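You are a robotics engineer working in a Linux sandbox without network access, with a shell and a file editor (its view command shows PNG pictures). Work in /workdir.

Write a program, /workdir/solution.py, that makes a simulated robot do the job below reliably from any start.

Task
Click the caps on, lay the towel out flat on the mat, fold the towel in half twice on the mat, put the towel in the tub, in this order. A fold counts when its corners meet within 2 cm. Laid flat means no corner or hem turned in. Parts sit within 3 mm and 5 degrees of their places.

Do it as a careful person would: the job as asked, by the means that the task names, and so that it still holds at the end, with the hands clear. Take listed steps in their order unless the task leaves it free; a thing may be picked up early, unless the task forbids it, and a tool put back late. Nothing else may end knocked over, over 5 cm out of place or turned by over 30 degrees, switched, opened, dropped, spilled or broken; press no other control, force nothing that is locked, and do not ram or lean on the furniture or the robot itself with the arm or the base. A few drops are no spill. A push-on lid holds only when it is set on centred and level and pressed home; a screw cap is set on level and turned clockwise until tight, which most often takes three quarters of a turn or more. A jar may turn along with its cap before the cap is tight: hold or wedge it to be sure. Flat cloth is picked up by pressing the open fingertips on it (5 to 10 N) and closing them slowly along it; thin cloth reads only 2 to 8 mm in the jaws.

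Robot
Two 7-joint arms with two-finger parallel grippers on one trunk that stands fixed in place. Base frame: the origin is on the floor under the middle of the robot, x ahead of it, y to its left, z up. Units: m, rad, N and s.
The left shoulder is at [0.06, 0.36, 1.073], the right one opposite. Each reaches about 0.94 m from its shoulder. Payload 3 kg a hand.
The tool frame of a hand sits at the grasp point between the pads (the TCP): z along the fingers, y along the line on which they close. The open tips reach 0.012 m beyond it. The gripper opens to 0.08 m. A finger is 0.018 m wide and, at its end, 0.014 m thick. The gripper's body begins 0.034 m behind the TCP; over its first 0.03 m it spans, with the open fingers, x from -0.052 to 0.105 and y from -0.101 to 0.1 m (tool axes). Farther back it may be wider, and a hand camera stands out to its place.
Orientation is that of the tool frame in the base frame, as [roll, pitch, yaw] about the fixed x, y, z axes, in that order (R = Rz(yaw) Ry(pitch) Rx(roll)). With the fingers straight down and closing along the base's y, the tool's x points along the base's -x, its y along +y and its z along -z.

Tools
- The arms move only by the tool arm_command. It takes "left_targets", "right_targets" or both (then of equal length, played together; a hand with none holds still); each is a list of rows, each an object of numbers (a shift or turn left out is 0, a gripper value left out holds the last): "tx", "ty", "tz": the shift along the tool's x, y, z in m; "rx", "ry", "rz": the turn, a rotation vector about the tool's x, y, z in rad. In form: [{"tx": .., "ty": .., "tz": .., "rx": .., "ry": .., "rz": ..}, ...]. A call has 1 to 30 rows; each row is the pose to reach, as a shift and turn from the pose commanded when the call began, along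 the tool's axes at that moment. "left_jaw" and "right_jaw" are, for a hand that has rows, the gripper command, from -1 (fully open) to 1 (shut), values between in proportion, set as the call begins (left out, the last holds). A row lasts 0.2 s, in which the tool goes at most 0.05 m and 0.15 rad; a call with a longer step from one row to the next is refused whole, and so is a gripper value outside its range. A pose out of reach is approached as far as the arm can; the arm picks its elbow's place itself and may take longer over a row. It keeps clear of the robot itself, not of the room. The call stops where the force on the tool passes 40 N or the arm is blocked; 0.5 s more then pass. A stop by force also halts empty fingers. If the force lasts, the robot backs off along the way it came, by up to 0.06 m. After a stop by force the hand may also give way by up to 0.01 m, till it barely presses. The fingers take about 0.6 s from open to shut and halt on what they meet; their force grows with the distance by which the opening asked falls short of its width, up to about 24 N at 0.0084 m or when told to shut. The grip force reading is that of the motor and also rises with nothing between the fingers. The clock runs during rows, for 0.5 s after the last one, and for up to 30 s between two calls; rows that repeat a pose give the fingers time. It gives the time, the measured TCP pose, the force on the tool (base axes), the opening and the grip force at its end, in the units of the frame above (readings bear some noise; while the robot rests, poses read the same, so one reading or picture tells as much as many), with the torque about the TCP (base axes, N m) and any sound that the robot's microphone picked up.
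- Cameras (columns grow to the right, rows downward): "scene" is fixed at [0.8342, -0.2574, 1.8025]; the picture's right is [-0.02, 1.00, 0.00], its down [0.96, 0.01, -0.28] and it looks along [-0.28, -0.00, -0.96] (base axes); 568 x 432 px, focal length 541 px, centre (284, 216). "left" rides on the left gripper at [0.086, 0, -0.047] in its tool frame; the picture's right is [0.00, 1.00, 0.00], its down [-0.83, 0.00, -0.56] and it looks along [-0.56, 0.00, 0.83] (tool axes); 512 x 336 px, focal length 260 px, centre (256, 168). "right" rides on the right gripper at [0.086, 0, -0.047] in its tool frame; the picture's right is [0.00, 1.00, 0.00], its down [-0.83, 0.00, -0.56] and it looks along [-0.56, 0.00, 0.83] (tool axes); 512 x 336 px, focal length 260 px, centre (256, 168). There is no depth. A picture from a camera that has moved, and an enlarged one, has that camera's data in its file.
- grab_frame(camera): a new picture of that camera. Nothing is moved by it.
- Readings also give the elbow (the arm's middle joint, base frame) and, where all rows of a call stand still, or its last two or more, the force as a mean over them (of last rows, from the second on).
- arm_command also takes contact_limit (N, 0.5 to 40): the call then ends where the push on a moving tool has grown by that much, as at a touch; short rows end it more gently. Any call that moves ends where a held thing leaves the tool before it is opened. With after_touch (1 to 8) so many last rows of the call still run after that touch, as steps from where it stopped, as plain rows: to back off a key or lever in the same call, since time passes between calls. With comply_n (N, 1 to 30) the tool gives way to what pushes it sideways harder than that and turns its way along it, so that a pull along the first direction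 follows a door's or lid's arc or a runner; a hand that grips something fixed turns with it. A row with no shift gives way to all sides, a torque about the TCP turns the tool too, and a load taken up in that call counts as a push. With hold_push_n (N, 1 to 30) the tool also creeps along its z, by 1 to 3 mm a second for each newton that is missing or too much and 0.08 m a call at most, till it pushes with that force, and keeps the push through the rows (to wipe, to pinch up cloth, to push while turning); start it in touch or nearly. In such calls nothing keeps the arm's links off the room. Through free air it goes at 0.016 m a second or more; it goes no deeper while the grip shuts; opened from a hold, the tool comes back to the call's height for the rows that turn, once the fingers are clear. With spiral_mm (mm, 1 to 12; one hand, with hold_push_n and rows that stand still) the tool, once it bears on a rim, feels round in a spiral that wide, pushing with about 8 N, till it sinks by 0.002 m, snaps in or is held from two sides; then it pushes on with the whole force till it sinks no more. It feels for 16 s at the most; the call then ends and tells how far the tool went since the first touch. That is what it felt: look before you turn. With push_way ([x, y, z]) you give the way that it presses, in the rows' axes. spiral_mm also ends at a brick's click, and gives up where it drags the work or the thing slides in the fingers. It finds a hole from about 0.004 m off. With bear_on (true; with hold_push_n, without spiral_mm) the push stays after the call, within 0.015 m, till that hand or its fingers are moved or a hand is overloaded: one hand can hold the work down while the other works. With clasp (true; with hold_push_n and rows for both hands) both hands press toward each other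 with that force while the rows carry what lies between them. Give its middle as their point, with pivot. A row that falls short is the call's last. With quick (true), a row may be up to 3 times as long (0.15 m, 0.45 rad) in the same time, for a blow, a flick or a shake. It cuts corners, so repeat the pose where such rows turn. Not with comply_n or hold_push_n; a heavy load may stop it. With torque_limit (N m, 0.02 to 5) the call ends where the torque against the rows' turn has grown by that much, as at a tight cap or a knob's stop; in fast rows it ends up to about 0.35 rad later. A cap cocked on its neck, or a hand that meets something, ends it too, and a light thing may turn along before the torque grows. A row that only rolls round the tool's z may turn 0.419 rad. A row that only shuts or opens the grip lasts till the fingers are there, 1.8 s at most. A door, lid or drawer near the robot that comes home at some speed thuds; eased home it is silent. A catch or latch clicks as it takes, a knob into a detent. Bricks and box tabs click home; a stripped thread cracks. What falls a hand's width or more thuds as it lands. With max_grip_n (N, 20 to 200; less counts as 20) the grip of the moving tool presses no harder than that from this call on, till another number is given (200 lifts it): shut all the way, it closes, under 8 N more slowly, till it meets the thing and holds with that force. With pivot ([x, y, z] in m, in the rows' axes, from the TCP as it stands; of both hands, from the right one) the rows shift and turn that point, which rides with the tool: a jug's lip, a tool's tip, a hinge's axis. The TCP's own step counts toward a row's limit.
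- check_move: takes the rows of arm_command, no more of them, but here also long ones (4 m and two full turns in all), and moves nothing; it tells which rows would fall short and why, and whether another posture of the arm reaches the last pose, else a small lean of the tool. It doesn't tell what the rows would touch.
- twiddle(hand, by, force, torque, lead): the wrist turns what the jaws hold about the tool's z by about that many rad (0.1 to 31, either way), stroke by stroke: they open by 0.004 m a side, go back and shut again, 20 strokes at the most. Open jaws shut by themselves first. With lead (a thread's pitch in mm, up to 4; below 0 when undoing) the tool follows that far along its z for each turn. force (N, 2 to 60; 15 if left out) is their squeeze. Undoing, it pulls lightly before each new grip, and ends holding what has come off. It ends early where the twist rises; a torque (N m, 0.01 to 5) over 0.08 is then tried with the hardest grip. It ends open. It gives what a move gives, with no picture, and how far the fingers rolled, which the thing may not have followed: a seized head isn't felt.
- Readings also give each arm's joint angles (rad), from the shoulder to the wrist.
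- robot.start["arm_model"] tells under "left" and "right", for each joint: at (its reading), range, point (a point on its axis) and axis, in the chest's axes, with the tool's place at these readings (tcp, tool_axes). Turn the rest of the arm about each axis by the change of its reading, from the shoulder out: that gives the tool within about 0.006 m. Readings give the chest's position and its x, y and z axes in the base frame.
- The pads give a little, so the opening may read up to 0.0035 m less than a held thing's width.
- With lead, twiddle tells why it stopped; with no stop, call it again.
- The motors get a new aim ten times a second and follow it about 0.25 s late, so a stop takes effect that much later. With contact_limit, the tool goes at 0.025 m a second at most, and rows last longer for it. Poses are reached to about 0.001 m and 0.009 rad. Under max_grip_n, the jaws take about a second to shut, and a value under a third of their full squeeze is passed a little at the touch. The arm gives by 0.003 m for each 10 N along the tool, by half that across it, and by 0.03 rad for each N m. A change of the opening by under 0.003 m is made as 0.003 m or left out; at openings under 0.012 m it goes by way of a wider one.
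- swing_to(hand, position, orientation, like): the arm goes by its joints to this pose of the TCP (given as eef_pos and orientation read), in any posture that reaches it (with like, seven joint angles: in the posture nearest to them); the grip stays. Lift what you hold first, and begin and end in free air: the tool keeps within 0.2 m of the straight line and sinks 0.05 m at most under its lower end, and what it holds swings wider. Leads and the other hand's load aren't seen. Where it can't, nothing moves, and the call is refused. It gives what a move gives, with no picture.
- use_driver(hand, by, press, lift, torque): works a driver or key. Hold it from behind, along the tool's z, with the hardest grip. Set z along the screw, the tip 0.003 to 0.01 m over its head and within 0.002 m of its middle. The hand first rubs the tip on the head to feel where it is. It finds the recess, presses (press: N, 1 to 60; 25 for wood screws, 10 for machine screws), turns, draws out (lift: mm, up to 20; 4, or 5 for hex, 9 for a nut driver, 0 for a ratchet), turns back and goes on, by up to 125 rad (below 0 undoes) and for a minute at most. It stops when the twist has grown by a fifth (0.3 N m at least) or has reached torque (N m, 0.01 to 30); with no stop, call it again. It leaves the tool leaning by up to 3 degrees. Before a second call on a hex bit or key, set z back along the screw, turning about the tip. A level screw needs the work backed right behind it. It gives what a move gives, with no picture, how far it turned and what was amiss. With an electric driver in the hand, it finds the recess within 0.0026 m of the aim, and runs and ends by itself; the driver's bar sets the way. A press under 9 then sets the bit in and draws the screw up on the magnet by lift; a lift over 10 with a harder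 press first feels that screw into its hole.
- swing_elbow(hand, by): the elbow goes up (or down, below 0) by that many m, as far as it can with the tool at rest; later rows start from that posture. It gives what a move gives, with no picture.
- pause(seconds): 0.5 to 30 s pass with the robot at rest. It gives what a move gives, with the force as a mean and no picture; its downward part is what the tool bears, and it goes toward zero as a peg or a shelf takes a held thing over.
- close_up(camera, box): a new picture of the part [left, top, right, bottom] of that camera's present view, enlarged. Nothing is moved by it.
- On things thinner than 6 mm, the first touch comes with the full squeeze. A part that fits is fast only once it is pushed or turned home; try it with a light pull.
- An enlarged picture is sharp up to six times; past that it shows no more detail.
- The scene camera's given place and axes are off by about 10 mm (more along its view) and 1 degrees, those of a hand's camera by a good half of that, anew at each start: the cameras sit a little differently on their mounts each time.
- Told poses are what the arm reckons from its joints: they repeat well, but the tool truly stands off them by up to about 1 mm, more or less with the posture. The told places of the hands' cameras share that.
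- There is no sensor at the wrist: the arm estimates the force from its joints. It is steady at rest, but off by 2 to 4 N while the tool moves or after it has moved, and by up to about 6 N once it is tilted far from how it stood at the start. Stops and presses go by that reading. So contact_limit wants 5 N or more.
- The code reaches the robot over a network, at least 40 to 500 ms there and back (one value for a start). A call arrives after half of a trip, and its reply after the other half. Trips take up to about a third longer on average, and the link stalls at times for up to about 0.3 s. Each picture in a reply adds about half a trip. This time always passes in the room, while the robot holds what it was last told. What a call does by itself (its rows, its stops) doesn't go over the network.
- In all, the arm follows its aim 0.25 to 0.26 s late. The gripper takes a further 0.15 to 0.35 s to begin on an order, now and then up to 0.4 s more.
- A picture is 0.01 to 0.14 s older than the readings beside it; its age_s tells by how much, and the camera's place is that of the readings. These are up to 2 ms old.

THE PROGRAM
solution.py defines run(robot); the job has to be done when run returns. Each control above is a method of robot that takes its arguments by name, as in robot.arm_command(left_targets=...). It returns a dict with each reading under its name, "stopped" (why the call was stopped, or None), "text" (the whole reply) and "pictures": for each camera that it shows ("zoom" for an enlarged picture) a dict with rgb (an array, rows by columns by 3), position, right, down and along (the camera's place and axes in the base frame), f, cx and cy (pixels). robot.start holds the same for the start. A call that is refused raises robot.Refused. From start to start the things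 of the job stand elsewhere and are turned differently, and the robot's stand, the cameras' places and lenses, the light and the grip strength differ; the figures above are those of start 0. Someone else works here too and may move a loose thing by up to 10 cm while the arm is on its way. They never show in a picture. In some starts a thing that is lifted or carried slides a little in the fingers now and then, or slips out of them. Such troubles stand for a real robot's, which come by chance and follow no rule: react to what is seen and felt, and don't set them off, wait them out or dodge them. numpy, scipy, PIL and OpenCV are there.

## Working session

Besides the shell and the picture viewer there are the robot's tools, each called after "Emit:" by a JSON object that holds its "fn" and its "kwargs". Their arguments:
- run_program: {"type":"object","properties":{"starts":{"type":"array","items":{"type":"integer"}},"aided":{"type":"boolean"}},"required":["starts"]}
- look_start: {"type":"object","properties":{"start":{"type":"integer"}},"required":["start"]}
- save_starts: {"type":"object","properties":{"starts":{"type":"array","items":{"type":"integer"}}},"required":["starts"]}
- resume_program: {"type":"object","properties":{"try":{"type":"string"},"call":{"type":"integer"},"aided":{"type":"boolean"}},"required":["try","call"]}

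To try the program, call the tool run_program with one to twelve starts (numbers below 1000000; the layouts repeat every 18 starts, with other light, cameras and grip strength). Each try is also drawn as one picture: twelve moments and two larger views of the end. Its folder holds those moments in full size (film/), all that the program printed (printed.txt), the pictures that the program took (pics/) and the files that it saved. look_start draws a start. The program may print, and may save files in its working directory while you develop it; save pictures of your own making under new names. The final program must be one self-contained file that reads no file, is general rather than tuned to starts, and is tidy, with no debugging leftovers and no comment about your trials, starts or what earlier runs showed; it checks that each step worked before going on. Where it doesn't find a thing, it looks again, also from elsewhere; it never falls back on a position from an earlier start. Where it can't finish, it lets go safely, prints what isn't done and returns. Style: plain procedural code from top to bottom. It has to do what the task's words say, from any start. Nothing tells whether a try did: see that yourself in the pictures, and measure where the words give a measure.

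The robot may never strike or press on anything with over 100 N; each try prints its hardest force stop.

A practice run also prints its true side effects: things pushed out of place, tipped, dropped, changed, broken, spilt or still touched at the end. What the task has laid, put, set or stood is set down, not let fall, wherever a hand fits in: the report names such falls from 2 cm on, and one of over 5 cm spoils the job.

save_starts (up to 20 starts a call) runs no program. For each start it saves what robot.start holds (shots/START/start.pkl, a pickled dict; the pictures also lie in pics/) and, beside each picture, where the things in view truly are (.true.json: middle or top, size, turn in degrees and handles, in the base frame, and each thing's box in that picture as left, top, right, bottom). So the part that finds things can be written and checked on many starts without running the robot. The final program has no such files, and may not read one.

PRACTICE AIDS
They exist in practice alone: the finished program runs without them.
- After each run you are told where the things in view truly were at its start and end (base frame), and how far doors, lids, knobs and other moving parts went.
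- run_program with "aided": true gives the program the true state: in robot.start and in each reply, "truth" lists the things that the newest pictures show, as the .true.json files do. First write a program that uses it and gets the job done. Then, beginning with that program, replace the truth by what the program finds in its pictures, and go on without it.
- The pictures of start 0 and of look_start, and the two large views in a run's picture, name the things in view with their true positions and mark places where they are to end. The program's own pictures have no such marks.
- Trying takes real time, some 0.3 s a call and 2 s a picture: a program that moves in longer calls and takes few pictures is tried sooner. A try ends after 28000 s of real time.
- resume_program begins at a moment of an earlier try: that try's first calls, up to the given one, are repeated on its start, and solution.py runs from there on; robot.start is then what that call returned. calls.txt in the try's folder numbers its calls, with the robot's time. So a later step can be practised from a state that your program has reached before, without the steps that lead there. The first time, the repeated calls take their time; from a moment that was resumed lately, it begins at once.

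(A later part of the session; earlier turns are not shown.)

```bash
cd /workdir && cat dev/dev.py dev/mk.sh dev/y4.py dev/notes.sh dev/mont.py
```

```text
# ---------------------------------------------------------------- development only
import time, json, pickle, os
np.set_printoptions(precision=4, suppress=True, linewidth=200)
class Log:
    def __init__(self, robot):
        self.r = robot; self.start = robot.start; self.Refused = robot.Refused; self.n = 0
        self.put('start', {}, robot.start)
    def put(self, name, kw, r):
        with open('log.jsonl', 'a') as f:
            f.write(json.dumps({'n': self.n, 'call': name, 'kw': kw, 'r': {k: v for k, v in r.items() if k not in ('pictures', 'text')}}, default=lambda o: np.asarray(o).tolist()) + '\n')
        if name == 'swing_to' and abs(np.array(r[kw['hand'] + '_joint angles']) - kw['like']).max() > 0.1: say('POSTURE', np.round(kw['like'], 2), np.round(r[kw['hand'] + '_joint angles'], 2))
        odd = [f'{k}: {v}' for k, v in r.items() if 'reach' in k or 'short' in k]
        if name != 'check_move' and ((r.get('stopped') and 'contact_limit' not in kw) or odd): say('ODD', (r.get('stopped') or '')[:90], str(odd)[:90])
    def __getattr__(self, name):
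        def f(**kw):
            r = getattr(self.r, name)(**kw); self.n += 1; self.put(name, kw, r); return r
        return f
def say(*a):
    with open('notes.txt', 'a') as f:
        print('[%d %.0fs]' % (getattr(getattr(W, 'robot', None), 'n', 0), getattr(W, 'now', {}).get('t', 0)), *[{k: np.round(v, 3).tolist() for k, v in vars(x).items()} if isinstance(x, SimpleNamespace) else x for x in a], file=f)
def thing(name):
    return [t for t in W.now.get('truth', []) if t['name'] == name]
def show(tag, side):
    say(tag, side, (pose_of(side) - [*W.mat, 0, 0, 0, 0]).round(3), 'F', W.now[side + '_contact_force'], 'gap', opening(side), 'STOP' if W.now.get('stopped') else '')
def own(tag=''):
    t = thing('towel')
    say('true', tag, ' '.join('(%d,%d,%d)' % tuple(c) for c in np.round((np.array(t[0]['own_corners']) - [*W.mat, TABLE]) * 1000)) + ' open %s' % t[0]['lies_open'] if t else None)
def which():
    L = {0: 0.663, 1: 0.4811, 2: 0.4093, 3: 0.4069, 4: 0.5888, 5: 0.5664, 6: 0.5196, 7: 0.4851, 8: 0.4822, 9: 0.4817, 10: 0.5131, 11: 0.4842, 12: 0.6504, 13: 0.6041, 14: 0.4091, 15: 0.5896, 16: 0.6065, 17: 0.6792}
    return min(L, key=lambda s: abs(L[s] - W.robot.start['left_eef_pos'][0]))
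def keep():
    pickle.dump({k: v for k, v in vars(W).items() if k not in ('robot', 'now', 'view')}, open('state.pkl', 'wb'))
def quick_begin(robot, s=None):
    begin(Log(robot))
    s = which() if s is None else s
    f = f'/workdir/cache/{s}.pkl'
    if os.path.exists(f): vars(W).update(pickle.load(open(f, 'rb')))
    else:
        find_mat(); keep(); say('calibrated')
def last():
    return {k: v for k, v in W.last.items() if k != 'pictures'}
NPIC = [0]
def snap(tag, view, outline=None, marks=()):
    "top view with marks; x runs up, y runs left as the robot sees it"
    im = from_above(view, view.rgb, W.mat + [-0.3, -0.3], (0.56, 0.86), MAT_TOP + 0.002, CELL).copy()
    px = lambda p: tuple(int(v) for v in ((np.asarray(p)[:2] - W.mat + 0.3) / CELL)[::-1])
    if outline is not None:
        for p in outline[::4]: cv2.circle(im, px(p), 0, (255, 255, 255), -1)
    for p in marks: cv2.circle(im, px(p), 4, (255, 255, 0), 1)
    im = im[::-1, ::-1].copy()
    t = thing('towel')
    for k, c in enumerate(t[0]['own_corners'] if t else []):
        q = np.array(px(c)); q = (im.shape[1] - 1 - int(q[0]), im.shape[0] - 1 - int(q[1]))
        cv2.circle(im, q, 2, (0, 255, 255), -1); cv2.putText(im, '%d:%d' % (k, round((c[2] - MAT_TOP) * 1000)), (q[0] + 4, q[1] - 4), 0, 0.45, (0, 255, 255), 1)
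    NPIC[0] += 1
    cv2.imwrite('s%02d_%s.jpg' % (NPIC[0], tag), im[..., ::-1])
def brief(corners):
    return ' '.join('(%d,%d:%d)' % (*((c.xy - W.mat) * 1000), c.square * 100) for c in corners)
def resume_begin(robot, run):
    s = int(run.split('start')[1]) % 18
    log = Log(robot); now = dict(robot.start)
    first = json.loads(open(f'/workdir/runs/{run}/log.jsonl').readline())['r']
    log.start = pickle.load(open(f'/workdir/shots/{s}/start.pkl', 'rb'))
    begin(log); W.now.update({k: v for k, v in now.items()})
    vars(W).update(pickle.load(open(f'/workdir/runs/{run}/state.pkl', 'rb')))
def peek(tag, side, xy, half=0.05, z=0.745):
    "enlarged picture round a point"
    v = close_look(side, [[xy[0] + a, xy[1] + b, z] for a in (-half, half) for b in (-half, half)], 2)
    NPIC[0] += 1
    cv2.imwrite('s%02d_%s.jpg' % (NPIC[0], tag), v.rgb[..., ::-1])
    return v
def true_corners():
    return np.array(thing('towel')[0]['own_corners'])
def variant():
    for k in range(20):
        try: os.mkdir(f'/workdir/dev/lock{k}'); return k
        except FileExistsError: pass
def replay(run, numbers):
    L = [json.loads(l) for l in open(f'/workdir/runs/{run}/log.jsonl')]
    for n in numbers:
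        if L[n]['call'] not in ('grab_frame', 'close_up'): call(L[n]['call'], **L[n]['kw'])
def true_things():
    T = [t for c in ('scene', 'left', 'right') for t in json.load(open(f'/workdir/shots/{which()}/pics/000_{c}.true.json'))['things']]
    m = [t for t in T if t['name'] == 'glue manifold'][0]
    W.things['manifold'] = (np.array(m['centre'][:2]), np.radians(m['yaw']), MANIFOLD)
    W.things['tub'] = (W.mat + [-0.1, 0.325], 0.0, TUB)
def tcorner(k):
    C = true_corners()[:, :2]
    return C[k], unit(C[k - 2] - C[k])
def tstate(tag, k):
    if not thing('towel'): return say(tag, 'unseen')
    C = true_corners()
    say(tag, 'k%d' % k, 'sides %d %d diag %d z %d' % tuple(1000 * v for v in (*(np.linalg.norm(C[k, :2] - C[(k + j) % 4, :2]) for j in (1, 3, 2)), C[k, 2] - MAT_TOP)), ((C[k, :2] - W.mat) * 1000).round())
#!/bin/bash
cd /workdir; rm -rf dev/lock*; cat src/[a-y]_*.py dev/dev.py "$@" > solution.py; python3 -m py_compile solution.py; date
def fold_test(frame, k):
    nr, fr, fl, nl = named(frame)
    starts, ends = {'left': nl, 'right': nr}, {'left': fl, 'right': fr}
    def ways_of(grips, style, span=None):
        goals = {s: mirrored(grips[s].pose[:2], starts[s].xy, ends[s].xy) for s in SIDES}
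        line = goals['left'] - goals['right']; mid = (goals['left'] + goals['right']) / 2
        span = span or np.linalg.norm(line) - 0.02
        return {s: fold_way(s, grips[s].pose, mid - INWARD[s] * span / 2 * unit(line), INWARD[s] * k * np.pi / 4, 0.10) for s in SIDES}
    plan = plan_two_hands(starts, [None], ways_of)
    if not plan: return say('NO FOLD PLAN')
    grips, tuck, _ = plan
    if not take_both(grips, tuck): return say('NOT TAKEN')
    ways = ways_of(grips, None)
    carry({s: w[1:4] for s, w in ways.items()}, step=0.03)
    span = stretch() - 0.006; say('fold span', span, k)
    ways = ways_of(grips, None, span)
    carry({s: w[4:] for s, w in ways.items()}, step=0.025)
    for s in SIDES: peek('held_' + s, s, ends[s].xy + 0.02 * ends[s].inward, 0.045)
    own('held')
    let_go(*SIDES)
    for s in SIDES: peek('off_' + s, s, ends[s].xy + 0.02 * ends[s].inward, 0.045)
    own('off')
    last = {s: w[-1] for s, w in ways.items()}
    at = lambda s, d, z: pose_at(ends[s].xy + d * ends[s].inward, TOUCH + z, last[s][3], last[s][4:])
    move({s: at(s, 0.065, 0.04) for s in SIDES}, gaps={s: 0.0 for s in SIDES})
    move({s: [at(s, 0.065, 0.006), at(s, 0.04, 0.004), at(s, 0.012, 0.004)] for s in SIDES}, step=0.012)
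    touch_down({s: at(s, 0.012, 0.001) for s in SIDES}, 5)
    move({s: at(s, 0.02, 0.05) for s in SIDES})
    for s in SIDES: peek('brushed_' + s, s, ends[s].xy + 0.02 * ends[s].inward, 0.045)
    own('brushed')
    outline = see_towel(); snap('fold1', W.view, outline, frame)
def run(robot):
    v = variant()
    quick_begin(robot); true_things()
    W.towel = W.mat + [0.12, 0.33]; W.rounds = 5
    try:
        frame = spread_towel(); keep()
        fold_test(frame, (1, 0, 2)[v % 3])
    except Unfinished as e: say('UNFINISHED', e)
    keep()
#!/bin/bash
for d in "$@"; do echo == ${d#runs/}; grep -v "POSTURE\|\] lay 0.001" $d/notes.txt | sed 's/^\[\([0-9]*\) [0-9]*s\]/\1/; s/\(left\|right\) \[[^]]*\] F \[[^]]*\]/\1/; s/namespace//; s/np.False_/F/g; s/np.True_/T/g; s/  */ /g; s/0\.\([0-9]\)/.\1/g' | cut -c1-${CUT:-125}; done
import sys, glob
from PIL import Image, ImageDraw
def mont(files,out,cols=3,scale=1.0):
    ims=[Image.open(f).convert('RGB') for f in files]
    if scale > 10:   # fit every picture into a cell this wide
        w=int(scale); h=int(scale*0.655); ims=[i.resize((int(i.width*min(w/i.width,h/i.height)),int(i.height*min(w/i.width,h/i.height))),Image.LANCZOS) for i in ims]
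    else:
        w=int(max(i.width for i in ims)*scale); h=int(max(i.height for i in ims)*scale); ims=[i.resize((int(i.width*scale),int(i.height*scale)),Image.LANCZOS) for i in ims]
    rows=(len(ims)+cols-1)//cols
    M=Image.new('RGB',(w*cols,h*rows))
    for k,(i,f) in enumerate(zip(ims,files)):
        d=ImageDraw.Draw(i); t='/'.join(f.split('/')[-3:]).replace('pics/','').replace('runs/','').replace('_start','/').replace('.jpg','')
        d.rectangle([0,0,6*len(t)+4,12],fill=(0,0,0)); d.text((2,0),t,fill=(255,255,0))
        M.paste(i,(w*(k%cols),h*(k//cols)))
    M.save(out)
if __name__=='__main__':
    cols=int(sys.argv[1]); scale=float(sys.argv[2])
    mont(sys.argv[3:],'/workdir/pics/m.png',cols,scale)
```

```bash
cd /workdir && ls runs | tail -8; CUT=170 dev/notes.sh runs/021_start{0,9,10,13,15}; ls runs/021_start9
```

```text
021_start0
021_start1
021_start10
021_start13
021_start15
021_start2
021_start6
021_start9
== 021_start0
7 SEEN .271 [.128 .186 .134 .19 ] [.026 .02 .01 .019] (190,388:76) (56,228:0) (94,338:0) (238,279:0) (51,265:0) (108,202:0)
7 true (105,282,1) (74,214,16) (89,257,37) (192,392,1) open .28
14 ODD stopped in row 1 (left hand): the force on the tool passed its limit at 40 N (the readings []
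14 pinch True [.002 .004] .0 left gap .0496 STOP
23 SEEN .272 [.128 .186 .133 .191] [.025 .019 .01 .019] (192,388:74) (56,228:0) (96,338:0) (50,267:0) (239,280:0) (108,202:0)
23 true (105,282,1) (74,214,16) (89,257,38) (195,392,1) open .28
33 SEEN .272 [.128 .187 .134 .191] [.025 .02 .009 .019] (192,388:71) (56,229:0) (94,338:0) (238,279:0) (107,202:0)
33 true (105,282,1) (74,214,16) (89,257,38) (195,392,1) open .28
43 SEEN .272 [.127 .187 .136 .19 ] [.024 .022 .009 .018] (194,386:64) (56,228:0) (92,338:0) (51,269:0) (237,277:0)
43 true (105,282,1) (74,214,16) (89,257,38) (195,392,1) open .28
50 pinch True [.002 .005] .0 left gap .002 
63 SEEN .593 [.383 .195 .37 .142] [.045 .082 .055 .023] (124,290:7) (-115,-31:85) (-121,77:0)
63 true (0,69,2) (-119,-35,2) (15,108,2) (131,292,1) open .59
63 pair .190 .326 False (.0, (x=(.16, -.15), lean=.0, back=T, length=.285))
71 pinch True [.001 0. ] .0 left gap .0024 
79 pinch False [0. 0.] .0 right gap .0027 
83 true hang .350 (-4,-55,193) (41,-191,257) (22,10,134) (7,181,319) open .14
== 021_start9
7 SEEN .265 [.146 .197 .133 .169] [.032 .031 .007 .016] (211,315:27) (35,227:0) (99,195:0) (155,389:1) (60,344:0) (103,367:0) (23,312:0)
7 true (78,288,1) (67,215,9) (64,234,12) (148,382,1) open .27
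14 ODD stopped in row 1 (left hand): the force on the tool passed its limit at 40 N (the readings []
14 pinch True [ .022 -.003] .0 left gap .0098 STOP
28 SEEN .276 [.145 .184 .151 .17 ] [.025 .03 .008 .021] (35,232:0) (147,396:2) (101,197:0) (205,298:0) (49,347:0) (160,230:0)
28 true (78,288,1) (67,215,9) (69,238,14) (138,388,1) open .29
35 pinch True [0. 0.] .0 left gap .0027 
48 SEEN .477 [.344 .159 .378 .173] [.04 .055 .043 .085] (122,352:0) (-60,14:76) (-74,191:0)
48 true (19,170,3) (-64,9,2) (57,203,1) (124,345,1) open .5
48 pair .231 .255 True None
56 ODD stopped in row 1 (left hand): the force on the tool passed its limit at 40 N (the readings []
56 pinch True [-.004 -.004] .0 left gap .0046 STOP
70 SEEN .485 [.346 .163 .272 .182] [.035 .047 .023 .009] (123,329:0) (-102,17:72)
70 true (13,173,2) (135,337,1) (24,148,4) (-106,14,3) open .5
78 ODD stopped in row 1 (left hand): the force on the tool passed its limit at 40 N (the readings []
78 pinch True [-.003 -.003] .0 left gap .0643 STOP
84 ODD stopped in row 1 (left hand): the force on the tool passed its limit at 40 N (the readings []
84 pinch True [-0. -.002] .004 left gap .0059 STOP
101 SEEN .564 [.373 .184 .381 .157] [.047 .058 .044 .062] (147,330:7) (-61,-11:61) (156,256:0) (-24,218:0)
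101 true (23,172,2) (-64,-18,2) (16,159,2) (142,334,1) open .58
101 pair .174 .204 False None
101 pair .125 .234 False None
109 pinch True [-.002 -.005] .0 left gap .0022 
123 UNFINISHED the towel does not lie flat
== 021_start10
10 SEEN .286 [.16 .202 .129 .166] [.04 .011 .001 .014] (161,388:81) (35,224:0) (96,190:0) (62,343:0) (221,282:6) (33,322:0)
10 true (82,286,1) (70,211,4) (71,226,9) (162,392,1) open .29
17 ODD stopped in row 1 (left hand): the force on the tool passed its limit at 40 N (the readings []
17 pinch True [0. .003] .0 left gap .0331 STOP
23 ODD stopped in row 1 (left hand): the force on the tool passed its limit at 40 N (the readings []
23 pinch True [.002 .005] .004 left gap .0749 STOP
29 ODD stopped in row 1 (left hand): the force on the tool passed its limit at 40 N (the readings []
29 pinch True [.002 .005] .008 left gap .0043 STOP
42 SEEN .516 [.341 .191 .259 .202] [.032 .074 .015 .009] (-119,39:88) (129,324:0) (122,154:0) (-105,178:0)
42 true (27,149,2) (-121,39,5) (40,185,2) (139,339,1) open .52
42 pair .243 .277 True (.0, (x=(.16, -.15), lean=.0, back=T, length=.265))
50 ODD stopped in row 1 (left hand): the force on the tool passed its limit at 40 N (the readings []
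50 pinch True [.005 .004] .0 left gap .0587 STOP
56 ODD stopped in row 1 (left hand): the force on the tool passed its limit at 40 N (the readings []
56 pinch True [.009 .001] .004 left gap .0342 STOP
62 ODD stopped in row 1 (left hand): the force on the tool passed its limit at 40 N (the readings []
62 pinch True [.007 .009] .008 left gap .0702 STOP
73 SEEN .515 [.34 .192 .39 .144] [.03 .074 .094 .003] (135,336:0) (-117,38:86) (128,161:0) (-106,177:0)
73 true (27,149,2) (-121,39,5) (40,185,2) (144,337,1) open .52
73 pair .289 .290 True (.0, (x=(.16, -.15), lean=.0, back=T, length=.265))
90 SEEN .512 [.34 .189 .381 .143] [.033 .072 .092 .001] (133,329:0) (-118,39:90) (128,162:0) (-103,180:0)
90 true (27,149,2) (-121,39,5) (40,185,2) (144,337,1) open .52
90 pair .271 .280 True (.0, (x=(.16, -.15), lean=.0, back=T, length=.265))
98 ODD stopped in row 1 (left hand): the force on the tool passed its limit at 40 N (the readings []
98 pinch True [.009 .007] .0 left gap .0025 STOP
106 pinch False [0. 0.] .0 right gap .0025 
110 true hang .312 (8,-57,205) (-18,-194,221) (25,34,112) (0,192,317) open .16
== 021_start13
7 SEEN .301 [.155 .201 .146 .176] [.036 .027 .004 .013] (173,452:70) (70,267:0) (134,239:0) (75,385:0) (239,347:0) (51,363:0)
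7 true (104,332,1) (87,273,27) (105,266,18) (173,456,1) open .31
14 ODD stopped in row 1 (left hand): the force on the tool passed its limit at 40 N (the readings []
14 pinch True [-.002 .003] .0 left gap .0024 STOP
27 SEEN .522 [.375 .183 .268 .204] [.031 .071 .008 .023] (133,330:0) (-89,6:72) (129,162:0) (-104,125:0)
27 true (24,132,2) (-92,5,2) (35,185,2) (133,341,1) open .53
27 pair .247 .315 False (.0, (x=(.16, -.15), lean=.0, back=T, length=.285))
35 ODD stopped in row 1 (left hand): the force on the tool passed its limit at 40 N (the readings []
35 pinch True [-.001 .011] .0 left gap .0133 STOP
43 pinch False [0. 0.] .0 right gap .0024 
47 true hang .340 (-15,-39,214) (48,-155,247) (-4,35,117) (0,212,318) open .16
== 021_start15
7 SEEN .270 [.191 .138 .18 .14 ] [.022 .017 .038 .02 ] (116,257:0) (164,234:0) (135,376:0) (220,431:0) (259,400:0) (100,351:0)
7 true (150,317,1) (152,243,3) (132,272,21) (211,417,1) open .28
14 pinch False [.003 0. ] .0 left gap .0027 
27 SEEN .417 [.34 .124 .345 .11 ] [.062 .01 .013 .02 ] (21,54:3) (151,287:0) (89,66:0) (141,392:1) (-13,149:0) (75,388:0)
27 true (43,194,1) (19,51,2) (155,291,1) (103,386,1) open .42
27 pair .260 .230 False (.0, (x=(-.21, .11), lean=.45, back=T, length=.285))
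35 pinch True [-.001 .001] .0 left gap .0038 
43 pinch False [-.001 -.004] .0 right gap .0019 
47 true hang .254 (-23,1,220) (20,-137,280) (1,145,322) (-20,83,247) open .19
calls.txt
film
film.png
log.jsonl
notes.txt
pics
printed.txt
s01_one.jpg
s02_one.jpg
s03_one.jpg
s04_one.jpg
s05_one.jpg
s06_last.jpg
solution.py
state.pkl
```

```bash
cd /workdir && cat src/b_caps.py
```

```text
# ---------------------------------------------------------------- finding caps and ports

CAP_RADIUS = 0.010
CAP_HEIGHT = 0.017
PORT_TOP = 0.7875
CAP_HOLD = 0.757                # height of the TCP at a cap on the table
CAP_SEATED = 0.7925             # and with that cap home on its port
LEANS = (0.0, 0.2, -0.2, 0.35, -0.35, 0.5)
PORT_PLACES = 0.038 * np.array([-1.5, -0.5, 0.5, 1.5])
MANIFOLD = np.array([[-0.075, 0.075, -0.02, 0.02, 0.77],
                     *([place - 0.01, place + 0.01, -0.01, 0.01, 0.793] for place in PORT_PLACES)])


def yellow(view):
    """Where a picture shows the yellow of the caps or the brass of the ports."""
    r, g, b = channels(view)
    return (np.minimum(r, g) - b > 0.22 * np.maximum(r, g) + 4) & (g > 0.68 * r) & (g < 1.1 * r)


def disc_mean(image, radius, inner=0.0):
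    """The mean of an image over a disc or ring (in cells) round each point."""
    span = np.arange(-int(radius), int(radius) + 1)
    distance = np.hypot(*np.meshgrid(span, span))
    kernel = np.float32((distance <= radius) & (distance >= inner))
    return cv2.filter2D(np.float32(image), -1, kernel / kernel.sum(), borderType=cv2.BORDER_CONSTANT)


def cylinder_mask(view, xy, low, high, radius):
    """The pixels that an upright cylinder covers."""
    rim = xy + radius * toward(np.linspace(0, 2 * np.pi, 16, endpoint=False)).T
    pixels = project(view, np.vstack([np.c_[rim, [z] * 16] for z in (low, high)]))
    mask = np.zeros(view.rgb.shape[:2], np.uint8)
    return cv2.fillConvexPoly(mask, cv2.convexHull(np.int32(np.clip(pixels, -1e4, 1e4) * 8)), 1, shift=3) > 0


def find_bore(view, near, within=0.004):
    """The middle of an open port's dark bore near a point, or None."""
    cell, half = 0.00025, within + 0.008
    corner = near - half
    r, g, _ = channels(view)
    light = from_above(view, r + g, corner, (2 * half,) * 2, PORT_TOP, cell)
    core, rim = disc_mean(light, 0.002 / cell), disc_mean(light, 0.0062 / cell, 0.0046 / cell)
    offsets = np.stack(np.indices(light.shape), -1) * cell - half
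    darkness = np.where(np.linalg.norm(offsets, axis=-1) < within, core / (rim + 1), 9)
    best = np.unravel_index(darkness.argmin(), light.shape)
    if darkness[best] > 0.6 or core[best] == 0:
        return None
    middle = offsets[best]
    for _ in range(3):
        inside = np.linalg.norm(offsets - middle, axis=-1) < 0.0046
        middle = offsets[inside & (light < 0.7 * core[best] + 0.3 * rim[best])].mean(0)
    return near + middle


def row_of_ports(spots):
    """The places of four evenly spaced ports that lie nearest to four spots."""
    return np.mean(spots, 0) + np.outer(PORT_PLACES, unit(PORT_PLACES @ spots))


def find_ports(view):
    """Find the manifold as an evenly spaced row of four yellow spots; tells which ports are open."""
    cell, corner = 0.001, W.mat + [-0.3, -0.42]
    spots = from_above(view, np.float32(yellow(view)), corner, (0.56, 0.5), PORT_TOP - 0.008, cell)
    score = cv2.GaussianBlur(disc_mean(spots, 9) - disc_mean(spots, 20, 14), (0, 0), 2)
    peaks = corner + cell * np.argwhere((score == cv2.dilate(score, np.ones((21, 21)))) & (score > 0.15))
    best, least = None, 0.006
    for a, b in itertools.combinations(peaks, 2):
        spots = peaks[np.linalg.norm(row_of_ports([a, a, b, b])[:, None] - peaks, axis=-1).argmin(1)]
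        misfit = np.linalg.norm(row_of_ports(spots) - spots, axis=1).max()
        if "manifold" in W.things:
            misfit += min(0.002, 0.1 * np.linalg.norm(spots.mean(0) - W.things["manifold"][0])) - 0.002
        if misfit < least:
            best, least = spots, misfit
    if best is None:
        return None
    bores = [find_bore(view, spot, 0.005) for spot in best]
    places = np.array([spot if bore is None else bore for spot, bore in zip(best, bores)])
    is_open = np.array([bore is not None for bore in bores])
    along = unit(PORT_PLACES @ places)
    middle = np.average(places - np.outer(PORT_PLACES, along), 0, 1 + 4 * is_open)
    W.things["manifold"] = (middle, heading(along), MANIFOLD)
    return is_open


def ports_now():
    middle, yaw, _ = W.things["manifold"]
    return middle + np.outer(PORT_PLACES, toward(yaw))


def find_caps(view, middle, reach, cell):
    """The loose caps within reach of a point: where a cap's foot and its top would both be yellow."""
    mask = yellow(view)
    for port in ports_now():
        mask &= ~cylinder_mask(view, port, 0.768, 0.793, 0.0115)
    if has_cap():
        tcp = measured("right")[0]
        mask &= ~cylinder_mask(view, tcp[:2], tcp[2] - 0.02, tcp[2] + 0.005, 0.018)
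    corner, score = middle - reach - 0.014, 0.0
    for z in (TABLE + 0.001, TABLE + CAP_HEIGHT - 0.002):
        plane = from_above(view, np.float32(mask), corner, (2 * reach + 0.028,) * 2, z, cell)
        score += disc_mean(plane, 0.0095 / cell) - 0.2 * disc_mean(plane, 0.013 / cell, 0.011 / cell)
    places = corner + cell * np.stack(np.indices(score.shape), -1)
    offsets = places - W.mat
    score[(abs(places - middle).max(-1) > reach) | (offsets[..., 0] > 0.2)
          | ((offsets[..., 0] > 0.135) & (abs(offsets[..., 1] + 0.27) < 0.06))] = 0
    caps = []
    while score.max() > 1.4:
        near = np.linalg.norm(places - places[np.unravel_index(score.argmax(), score.shape)], axis=-1)
        caps.append(places[(near < 0.004) & (score > score.max() - 0.03)].mean(0))
        score[near < 0.017] = 0
    return caps


# ---------------------------------------------------------------- capping

def survey():
    """Look over the right part of the bench; returns the open ports and the loose caps."""
    caps, is_open = [], None
    for offset, yaw, distance, slant in (((-0.03, -0.24), 0.0, 0.34, 0.2), ((-0.03, -0.26), -1.4, 0.33, 0.4),
                                         ((0.0, -0.12), 0.3, 0.4, 0.4)):
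        travel("right", looking("right", W.mat + offset, yaw, distance, slant))
        view = look("right")
        if find_ports(view) is None:
            continue
        seen = find_ports(close_look("right", np.c_[ports_now(), [PORT_TOP] * 4], 20))
        is_open = is_open if seen is None else seen
        caps += [xy for xy in find_caps(view, W.mat + [-0.05, -0.12], 0.3, 0.001)
                 if all(np.linalg.norm(xy - cap) > 0.012 for cap in caps)]
        if is_open is not None and len(caps) + has_cap() == is_open.sum():
            break
    if is_open is None:
        raise Unfinished("the manifold was not found")
    return list(ports_now()[is_open]), caps


def has_cap():
    return 0.015 < opening("right") < 0.023


def holding(hold, above=0.0):
    """The pose of the right hand for a hold on a cap: it leans about its closing line."""
    return pose_at(hold.xy - hold.shy * toward(hold.yaw), hold.z + 0.006 * abs(hold.lean) + above,
                   hold.yaw, hold.lean * toward(hold.yaw))


def holds_at(xy, z, others, shy=0.0):
    """For each lean, the roomiest hold on a cap among others; `shy` keeps the pads back from its middle."""
    post = np.array([[-0.008, 0.008, -0.008, 0.008, TABLE + CAP_HEIGHT if z < 0.77 else 0.793]])
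    things = [(other, 0.0, post) for other in others if np.linalg.norm(other - xy) > 0.01]
    if z < 0.77:
        things.append(W.things["manifold"])
    best = []
    for lean in LEANS:
        options = []
        for tuck in (0.0, 0.1, 0.2):
            holds = [SimpleNamespace(xy=xy, z=z, shy=shy, lean=lean, yaw=yaw, tuck=tuck)
                     for yaw in np.arange(-2.9, 3.0, 0.125)]
            for hold, space in zip(holds, room("right", [holding(hold) for hold in holds], 0.034, things, tuck)):
                hold.merit = min(space, 0.012) - 0.0005 * abs(hold.yaw) - 0.004 * abs(lean) - 0.007 * tuck
            options += holds
        best.append(max(options, key=lambda hold: hold.merit))
    return best


def go_over(hold, above, gap=None):
    travel("right", holding(hold), gap, 0.825, hold.tuck, above)


def take_cap(hold):
    """Look at a cap from close by and grip it; tells whether it is in the fingers."""
    go_over(hold, 0.06, 0.034)
    seen = find_caps(close_look("right", [[*hold.xy, 0.75]], 70), hold.xy, 0.005, 0.00025)
    say('seen', [xy - hold.xy for xy in seen])
    if not seen or abs(seen[0] - hold.xy).max() > 0.0045:
        return False
    hold.xy = seen[0]
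    if not move({"right": [holding(hold, 0.04), holding(hold)]}, step=0.005, contact_limit=8):
        stand(["right"], gap=0.0, max_grip_n=200)
    show('took', 'right')
    move({"right": holding(hold, 0.06)}, step=0.025, gaps=None if has_cap() else {"right": 0.034})
    return has_cap()


def let_go_of_cap():
    stand(["right"], gap=0.03)
    move({"right": raised(pose_of("right"), 0.04)})


def set_cap_down(taken, caps):
    """Stand the cap that is in the fingers on a free place of the mat."""
    spots = [W.mat + (x, y) for x in (0.0, -0.08, 0.06) for y in (-0.08, -0.03, 0.02)]
    spot = max(spots, key=lambda xy: min(0.14, *np.linalg.norm(np.array([*caps, *ports_now()]) - xy, axis=1)))
    hold = holds_at(spot, taken.z, caps)[LEANS.index(taken.lean)]
    go_over(hold, 0.02)
    move({"right": holding(hold, -0.003)}, step=0.002, contact_limit=5)
    let_go_of_cap()


def press_down(**options):
    stand(["right"], 10, hold_push_n=26, push_way=(-measured("right")[1][2]).tolist(), **options)
    show('pressed %s %d' % (options, W.snaps), 'right')


def push_cap_on(hold):
    """Find the port's bore from close by, set the held cap on it and press until it snaps."""
    go_over(hold, 0.033)
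    bore = find_bore(close_look("right", [[*hold.xy, PORT_TOP]], 45), hold.xy, 0.008)
    say('bore', None if bore is None else bore - hold.xy)
    if bore is None or not has_cap():
        return
    hold.xy, snaps = bore, W.snaps
    if move({"right": [holding(hold, 0.018), holding(hold, -0.008)]}, step=0.002, contact_limit=7):
        show('touch %d' % W.snaps, 'right')
        if pose_of("right")[2] > holding(hold, 0.006)[2]:
            press_down(spiral_mm=4)
        if W.snaps == snaps and pose_of("right")[2] < holding(hold, 0.006)[2]:
            press_down()
    if W.snaps > snaps:
        let_go_of_cap()
    else:
        move({"right": holding(hold, 0.04)}, step=0.01)


def press_caps_home():
    """Press on every cap with shut fingertips."""
    for port in ports_now():
        hold = max(holds_at(port, 0.805, ports_now()), key=lambda hold: hold.merit)
        go_over(hold, 0.02, 0.0)
        if move({"right": holding(hold, -0.007)}, step=0.002, contact_limit=7):
            press_down()
        move({"right": holding(hold, 0.025)})


def cap_the_ports():
    taken = None
    park("left")
    for _ in range(16):
        ports, caps = survey()
        say('survey', len(ports), np.array(caps).round(3).tolist(), W.snaps, has_cap())
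        if has_cap():
            set_cap_down(taken, caps)
            continue
        if not ports or not caps:
            break
        sets = holds_at(min(ports, key=lambda xy: xy[1]), CAP_SEATED, ports_now())
        enough = min(0.003, max(hold.merit for hold in sets) - 0.002)
        pairs = [pair for cap in caps for pair in zip(holds_at(cap, CAP_HOLD, caps), sets)]
        taken, seat = max(pairs, key=lambda pair: min(pair[0].merit, pair[1].merit) + 0.1 * pair[0].merit)
        hemmed_in = [cap for cap in caps if abs(cap - W.mat).max() > 0.13]
        if not hemmed_in or (taken.merit > 0.002 and seat.merit > enough):
            say('plan', taken, seat)
            if take_cap(taken):
                push_cap_on(seat)
        else:
            taken = max((hold for cap in hemmed_in for shy in (0.0, 0.004)
                         for hold in holds_at(cap, CAP_HOLD + 0.004, caps, shy)), key=lambda hold: hold.merit)
            say('aside', taken)
            if take_cap(taken):
                set_cap_down(taken, caps)
    if ports:
        raise Unfinished(f"{len(ports)} of the ports have no cap")
    if W.snaps < len(PORT_PLACES):
        press_caps_home()
```

```bash
cd /workdir && cat > dev/lg.py <<'E'
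import json,sys,numpy as np
run=sys.argv[1]; a,b=map(int,sys.argv[2:4])
L=[json.loads(l) for l in open(f'/workdir/runs/{run}/log.jsonl')]
for l in L[a:b+1]:
    kw=l['kw']; r=l['r']
    sides=[s for s in('left','right') if s+'_targets' in kw or kw.get('hand')==s]
    o={k:v for k,v in kw.items() if 'targets' not in k and k not in('position','orientation','like')}
    print(l['n'],l['call'],'t%.1f'%r.get('t',0),str(o)[:110], (r.get('stopped') or '')[:int(sys.argv[4]) if len(sys.argv)>4 else 30])
    for s in sides: print('    ',s[0],np.round(r[s+'_eef_pos'],4),'F',np.round(r[s+'_contact_force'],1),'g',r[s+'_finger_gap'],r.get(s+'_finger_force'), np.round(r[s+'_orientation'],2))
E
python3 dev/lg.py 021_start10 13 18 400; python3 dev/lg.py 021_start0 46 51
```

```text
13 grab_frame t0.0 {'camera': 'left'} 
14 arm_command t20.8 {'left_jaw': -0.7317270413039014} 
     l [0.7974 0.0709 0.7696] F [ 0.1 -0.7 -2. ] g 0.0691 0.1 [-3.14  0.    1.34]
15 arm_command t23.1 {'contact_limit': 5} stopped in row 8 (left hand): the force on the tool changed by as much as was asked; the commanded pose now lies on the row's line, as far along as the tool got
     l [0.7978 0.0709 0.7524] F [-1.5 -0.3 -0.6] g 0.0691 0.0 [-3.14  0.    1.34]
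16 arm_command t24.1 {} 
     l [0.7984 0.0707 0.7524] F [-1.3 -0.3  2.2] g 0.0691 0.1 [-3.14  0.    1.34]
17 arm_command t26.3 {'hold_push_n': 7, 'push_way': [2.710505431213761e-20, -0.0004073463989414261, 0.9999999170344522], 'max_grip_ stopped in row 1 (left hand): the force on the tool passed its limit at 40 N (the readings are from after the stop); the commanded pose is now the measured one
     l [0.7984 0.0704 0.7525] F [-2.1  0.2  1.9] g 0.0331 0.1 [-3.14  0.    1.34]
18 arm_command t28.0 {'left_jaw': -0.7317270413039014} 
     l [0.7974 0.0675 0.8046] F [-0.1 -0.1 -0.5] g 0.0691 0.1 [ 3.14 -0.    1.34]
46 grab_frame t0.0 {'camera': 'left'} 
47 arm_command t63.2 {'left_jaw': -0.8656881820320537} 
     l [0.8325 0.1232 0.7708] F [ 1.   0.8 -1.8] g 0.0748 0.0 [3.14 0.4  1.6 ]
48 arm_command t65.6 {'contact_limit': 5} stopped in row 8 (left hand): 
     l [0.8325 0.1229 0.7547] F [ 1.4  0.7 -1.6] g 0.0748 0.0 [-3.14  0.4   1.59]
49 arm_command t66.5 {} 
     l [0.8327 0.1229 0.7547] F [0.4 0.8 1.9] g 0.0748 0.9 [-3.14  0.4   1.59]
50 arm_command t70.0 {'hold_push_n': 7, 'push_way': [0.38757544271230077, 0.0005463305608417179, 0.9218378261545151], 'max_grip_n': 
     l [0.8327 0.1232 0.7547] F [-4.   1.4  7.9] g 0.002 23.7 [3.14 0.4  1.59]
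51 arm_command t70.9 {} 
     l [0.8326 0.1231 0.7587] F [ 1.7 -1.3 -1.2] g 0.002 23.9 [3.14 0.4  1.59]
```

```bash
cd /workdir && python3 dev/mont.py 3 520 runs/021_start10/s0[1-3]*.jpg runs/021_start9/s0[2-4]*.jpg
```

```text
(no output)
```

View /workdir/pics/m.png

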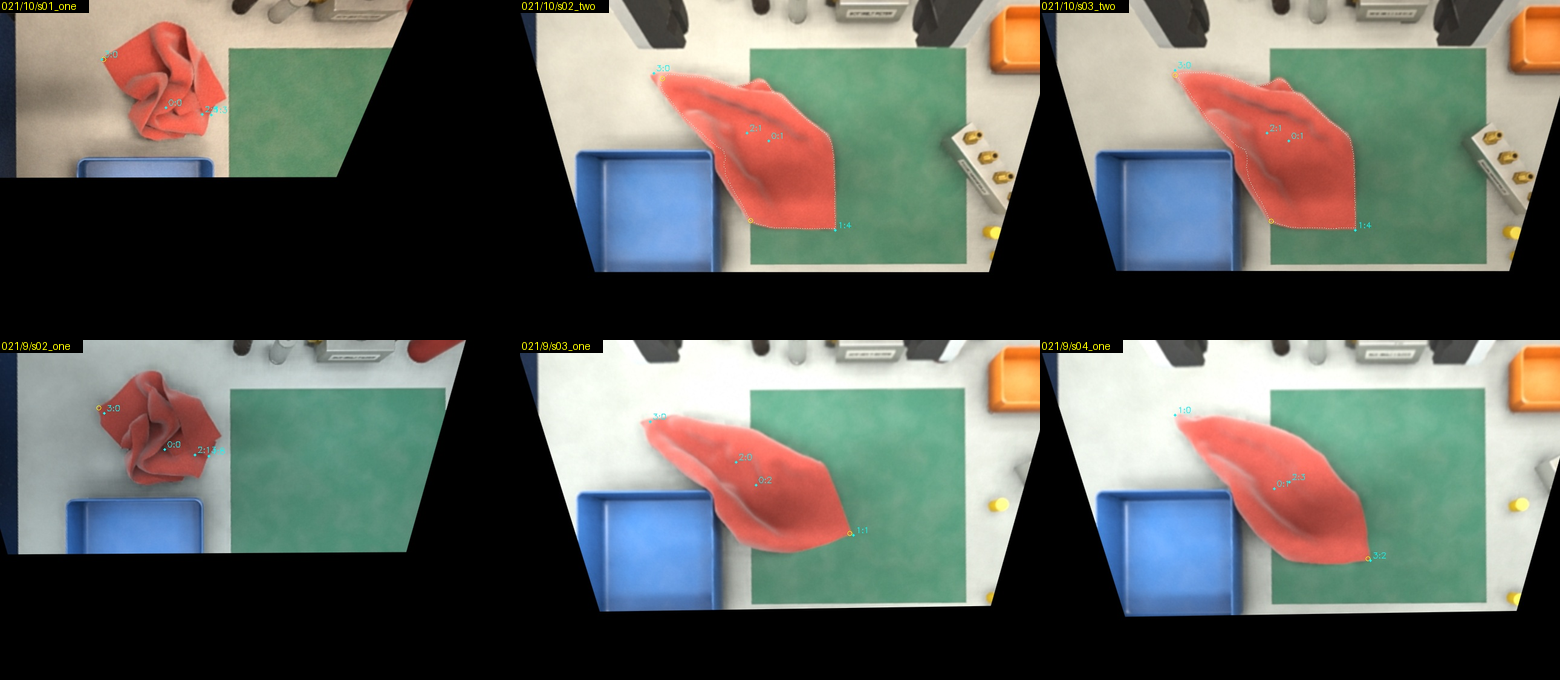

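```bash
cd /workdir && cat > dev/st.py <<'E'
import json,sys,glob,numpy as np
from scipy.spatial.transform import Rotation as R
rows=[]
for d in sorted(glob.glob('/workdir/runs/0[12]*_start*')):
    try: L=[json.loads(l) for l in open(d+'/log.jsonl')]
    except: continue
    for i,l in enumerate(L):
        kw=l['kw']; r=l['r']
        for s in ('left','right'):
            if kw.get(s+'_jaw')==1.0 and 'hold_push_n' in kw and i>0:
                p=[x['r'] for x in L[:i] if s+'_finger_gap' in x['r']][-1]
                A=R.from_euler('xyz',r[s+'_orientation']).as_matrix()
                rows.append((d[14:],l['n'],s[0],kw['hold_push_n'],kw.get('max_grip_n'),len(kw[s+'_targets']),round(np.arccos(-A[2,2]),2),p[s+'_eef_pos'][2],p[s+'_contact_force'][2],p[s+'_finger_gap'],r[s+'_finger_gap'],r[s+'_eef_pos'][2],'STOP' if r.get('stopped') else ''))
import collections
C=collections.defaultdict(lambda:[0,0])
for r in rows:
    k=(r[0][:3],r[2],r[3],r[4],'lean' if r[6]>0.1 else 'flat'); C[k][0]+=1; C[k][1]+=bool(r[-1])
for k,v in C.items(): print(k,v)
for r in rows:
    if r[0][:3]=='021': print(*r)
E
python3 dev/st.py
```

```text
('013', 'l', 7, 20, 'lean') [5, 0]
('013', 'l', 7, 20, 'flat') [1, 0]
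('014', 'l', 7, 20, 'lean') [16, 0]
('014', 'r', 7, 20, 'flat') [7, 1]
('014', 'r', 7, 20, 'lean') [2, 0]
('015', 'r', 7, 20, 'flat') [2, 0]
('016', 'r', 7, 20, 'flat') [5, 2]
('019', 'l', 7, 20, 'lean') [16, 0]
('019', 'l', 7, 20, 'flat') [14, 0]
('019', 'r', 7, 20, 'lean') [5, 0]
('019', 'r', 7, 20, 'flat') [12, 1]
('020', 'l', 7, 20, 'lean') [12, 0]
('020', 'l', 7, 20, 'flat') [12, 0]
('020', 'r', 7, 20, 'lean') [18, 0]
('020', 'r', 7, 20, 'flat') [15, 0]
('021', 'l', 7, 20, 'lean') [2, 1]
('021', 'l', 7, 20, 'flat') [28, 21]
('021', 'r', 7, 20, 'flat') [4, 0]
('021', 'r', 7, 20, 'lean') [3, 1]
021_start0 14 l 7 20 3 0.2 0.7537 3.7 0.0734 0.0496 0.7536 STOP
021_start0 50 l 7 20 3 0.4 0.7547 1.9 0.0748 0.002 0.7547 
021_start0 71 l 7 20 3 0.0 0.7522 2.1 0.0544 0.0024 0.7521 
021_start0 79 r 7 20 3 0.01 0.7545 3.0 0.0462 0.0027 0.7546 
021_start1 14 l 7 20 3 0.0 0.7523 3.7 0.0691 0.0571 0.7523 STOP
021_start1 20 l 7 20 3 0.0 0.7525 3.9 0.0779 0.0299 0.7525 STOP
021_start1 41 l 7 20 3 0.0 0.7526 6.6 0.0529 0.0022 0.7523 STOP
021_start1 49 r 7 20 3 0.0 0.7548 7.1 0.0459 0.0025 0.7548 
021_start10 17 l 7 20 3 0.0 0.7524 2.2 0.0691 0.0331 0.7525 STOP
021_start10 23 l 7 20 3 0.0 0.7524 3.2 0.0788 0.0749 0.7524 STOP
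021_start10 29 l 7 20 3 0.0 0.7526 3.9 0.0796 0.0043 0.7524 STOP
021_start10 50 l 7 20 3 0.0 0.7523 0.9 0.0781 0.0587 0.7525 STOP
021_start10 56 l 7 20 3 0.0 0.7523 4.0 0.0788 0.0342 0.7523 STOP
021_start10 62 l 7 20 3 0.0 0.7525 1.5 0.0785 0.0702 0.7525 STOP
021_start10 98 l 7 20 3 0.0 0.7523 3.3 0.0544 0.0025 0.7524 STOP
021_start10 106 r 7 20 3 0.4 0.757 2.8 0.0461 0.0025 0.7569 
021_start13 14 l 7 20 3 0.0 0.7524 4.4 0.077 0.0024 0.7524 STOP
021_start13 35 l 7 20 3 0.0 0.7524 6.3 0.0536 0.0133 0.7524 STOP
021_start13 43 r 7 20 3 0.01 0.7542 3.2 0.0458 0.0024 0.7543 
021_start15 14 l 7 20 3 0.01 0.7538 2.3 0.0459 0.0027 0.7535 
021_start15 35 l 7 20 3 0.01 0.7546 3.8 0.0726 0.0038 0.7544 
021_start15 43 r 7 20 3 0.2 0.7562 4.6 0.0459 0.0019 0.7559 
021_start2 17 l 7 20 3 0.0 0.7524 2.4 0.0676 0.0125 0.7523 STOP
021_start2 38 l 7 20 3 0.0 0.7524 3.4 0.0543 0.0034 0.7522 
021_start2 46 r 7 20 3 0.0 0.7544 4.9 0.0462 0.0027 0.7553 
021_start6 14 l 7 20 3 0.0 0.7529 5.0 0.071 0.0681 0.7531 STOP
021_start6 20 l 7 20 3 0.0 0.7527 2.3 0.0799 0.0377 0.7527 STOP
021_start6 26 l 7 20 3 0.01 0.7541 2.5 0.0799 0.0022 0.7528 
021_start6 47 l 7 20 3 0.0 0.7529 4.0 0.0544 0.0422 0.7527 STOP
021_start6 53 l 7 20 3 0.0 0.7529 3.8 0.064 0.0026 0.7529 STOP
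021_start6 61 r 7 20 3 0.21 0.7561 9.1 0.0459 0.0118 0.7566 STOP
021_start9 14 l 7 20 3 0.0 0.7524 2.7 0.068 0.0098 0.7525 STOP
021_start9 35 l 7 20 3 0.0 0.7535 3.9 0.0795 0.0027 0.7536 
021_start9 56 l 7 20 3 0.0 0.7535 4.5 0.0666 0.0046 0.7534 STOP
021_start9 78 l 7 20 3 0.0 0.7532 4.0 0.067 0.0643 0.7534 STOP
021_start9 84 l 7 20 3 0.0 0.7534 3.1 0.0771 0.0059 0.7533 STOP
021_start9 109 l 7 20 3 0.0 0.7533 3.8 0.0611 0.0022 0.7533 
```

```bash
cd /workdir && sed -i "s/r\[0\]\[:3\]=='021'/r[0][:3]==sys.argv[1] and r[6]<0.1/; s/^for k,v in C.*//" dev/st.py && python3 dev/st.py 020; python3 dev/st.py 016;  cat runs/021_start10/printed.txt | tail -12 | cut -c1-300; cat dev/y3.py | head -60
```

```text
020_start0 19 l 7 20 3 0.01 0.7539 0.9 0.0456 0.0024 0.7537 
020_start0 44 r 7 20 3 0.0 0.755 4.1 0.0677 0.002 0.7551 
020_start0 62 r 7 20 3 0.0 0.755 3.2 0.0398 0.0075 0.7565 
020_start108 19 l 7 20 3 0.0 0.7539 2.0 0.0447 0.0027 0.754 
020_start108 44 r 7 20 3 0.0 0.7544 4.0 0.0538 0.0024 0.7544 
020_start126 19 l 7 20 3 0.01 0.7539 2.7 0.0445 0.0027 0.7538 
020_start126 65 r 7 20 3 0.0 0.761 4.6 0.022 0.0049 0.7615 
020_start144 19 l 7 20 3 0.01 0.7536 3.5 0.0447 0.0027 0.7536 
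020_start162 19 l 7 20 3 0.0 0.7538 1.5 0.0445 0.0026 0.7538 
020_start162 44 r 7 20 3 0.0 0.7554 3.4 0.0798 0.0026 0.7553 
020_start18 19 l 7 20 3 0.01 0.7539 3.1 0.0446 0.0026 0.754 
020_start18 45 r 7 20 3 0.0 0.7568 5.0 0.0521 0.0036 0.7569 
020_start18 64 r 7 20 3 0.0 0.7545 4.4 0.0799 0.0022 0.7587 
020_start180 19 l 7 20 3 0.01 0.7543 4.0 0.0445 0.0027 0.754 
020_start180 59 r 7 20 3 0.0 0.7552 7.1 0.0673 0.0 0.7553 
020_start198 19 l 7 20 3 0.01 0.7531 4.2 0.0445 0.0026 0.7531 
020_start198 44 r 7 20 3 0.01 0.7549 2.9 0.0404 0.0019 0.7548 
020_start198 62 r 7 20 3 0.01 0.7551 3.5 0.0361 0.0 0.7552 
020_start36 19 l 7 20 3 0.01 0.7557 3.6 0.0447 0.0026 0.7556 
020_start36 44 r 7 20 3 0.0 0.7551 6.5 0.038 0.0 0.7552 
020_start36 59 r 7 20 3 0.0 0.7551 6.2 0.0516 0.0032 0.7554 
020_start54 19 l 7 20 3 0.01 0.7531 2.8 0.0445 0.0027 0.7536 
020_start54 44 r 7 20 3 0.0 0.7561 5.1 0.0544 0.0027 0.7579 
020_start72 19 l 7 20 3 0.01 0.7542 3.8 0.0447 0.0027 0.754 
020_start72 62 r 7 20 3 0.0 0.7549 3.8 0.0378 0.003 0.7549 
020_start90 19 l 7 20 3 0.0 0.755 3.0 0.0445 0.0027 0.755 
020_start90 64 r 7 20 3 0.0 0.7566 5.8 0.0516 0.0023 0.7553 
016_start15 6 r 7 20 3 0.0 0.7547 7.6 0.0397 0.0 0.7558 STOP
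016_start15 18 r 7 20 3 0.0 0.7545 6.8 0.0197 0.0 0.7544 
016_start15 30 r 7 20 3 0.01 0.7552 0.2 0.03 0.0 0.7558 STOP
016_start15 41 r 7 20 3 0.01 0.7546 3.8 0.03 0.0003 0.7545 
016_start15 53 r 7 20 3 0.01 0.7544 9.2 0.03 0.0 0.7547 
    say('lay', space, style)
    ~~~^^^^^^^^^^^^^^^^^^^^^
  File "solution.py", line 1215, in say
    print('[%d %.0fs]' % (getattr(getattr(W, 'robot', None), 'n', 0), getattr(W, 'now', {}).get('t', 0)), *[{k: np.round(v, 3).tolist() for k, v in vars(x).items()} if isinstance(x, SimpleNamespace) else x for x in a], file=f)
                                                                                                                ~~~~~~~~^^^^^^
    return _wrapfunc(a, 'round', decimals=decimals, out=out)
    return _wrapit(obj, method, *args, **kwds)
    result = getattr(arr, method)(*args, **kwds)
numpy._core._exceptions._UFuncOutputCastingError: Cannot cast ufunc 'multiply' output from dtype('float64') to dtype('bool') with casting rule 'same_kind'
R = 'right'
def press_at(xy, i, n=6):
    pose = low_poses(R, xy, i, (0.0, 1.57, 0.8, -0.8), 0.0)[0]
    travel(R, pose, 0.0, 0.80, above=0.04); touch_down(R, pose, n); move({R: raised(pose, 0.045)})
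def perp(k, d, g):
    tag = 'p%d_%d_%d' % (k, d * 1000, g * 1000)
    c, i = tcorner(k); tstate(tag + ' before', k)
    pose = low_poses(R, c + d * i, left_of(i), (0.0,), 2 * g)[0]
    travel(R, pose, 2 * g, 0.80, above=0.025)
    touch_down(R, pose, 6)
    stand([R], 3, 0.0, hold_push_n=7, push_way=(-measured(R)[1][2]).tolist(), max_grip_n=20)
    show(tag, R); peek(tag + '_in', R, c + d * i, 0.035)
    if holds_cloth(R):
        move({R: pose + [*(0.06 * i), 0.12, 0, 0, 0]}, rest=2); peek(tag + '_up', R, c + (d + 0.06) * i, 0.035, 0.86); tstate('up', k)
        move({R: pose + [*(-0.005 * i), 0.003, 0, 0, 0]}, step=0.03)
    stand([R], 2, 0.04); move({R: raised(pose, 0.045)}, step=0.03)
    peek(tag + '_off', R, c + d * i, 0.04); tstate('off', k)
    c, i = tcorner(k)
    press_at(c + d * i, left_of(i)); peek(tag + '_pr', R, c + d * i, 0.04); tstate('pressed', k)
def untuck(k, start, length, n, across):
    tag = 'u_%d_%d_%d_%d' % (start * 1000, length * 1000, n, across)
    c, i = tcorner(k); tstate(tag + ' before', k)
    pose = low_poses(R, c + start * i, left_of(i) if across else i, (0.0,), 0.0)[0]
    travel(R, pose, 0.0, 0.80, above=0.04); peek(tag + '_0', R, c, 0.04)
    touch_down(R, pose, n); here = pose_of(R)
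    move({R: here + [*(length * i), -0.0003 * n, 0, 0, 0]}, step=0.006); show('slid', R)
    move({R: raised(pose, 0.045)}); peek(tag + '_1', R, c + 0.02 * i, 0.05); tstate('stroked', k)
    c, i = tcorner(k)
    press_at(c + 0.02 * i, i); peek(tag + '_2', R, c + 0.02 * i, 0.05); tstate('pressed', k)
def run(robot):
    v = variant()
    quick_begin(robot, 0); true_things()
    replay('019_start0', [1, *range(8, 21), *range(29, 58)])
    W.view = look(R); snap('flat', W.view); own('v%d' % v)
    P = [(d, min(d + e, 0.04)) for d in (0.015, 0.022, 0.03) for e in (-0.004, 0.004, 0.012)] + [(0.038, 0.04), (0.01, 0.02), (0.022, 0.026)]
    U = [(s, l, n, a) for s in (-0.018, -0.005, 0.008) for l, n, a in ((0.03, 6, 0), (0.05, 6, 0), (0.04, 3, 1), (0.04, 12, 1))]
    for job in (lambda: perp(1, *P[v]), lambda: perp(2, *P[(v + 5) % 12]), lambda: untuck(3, *U[v])):
        try: job()
        except IndexError: say('no pose')
    keep()
```

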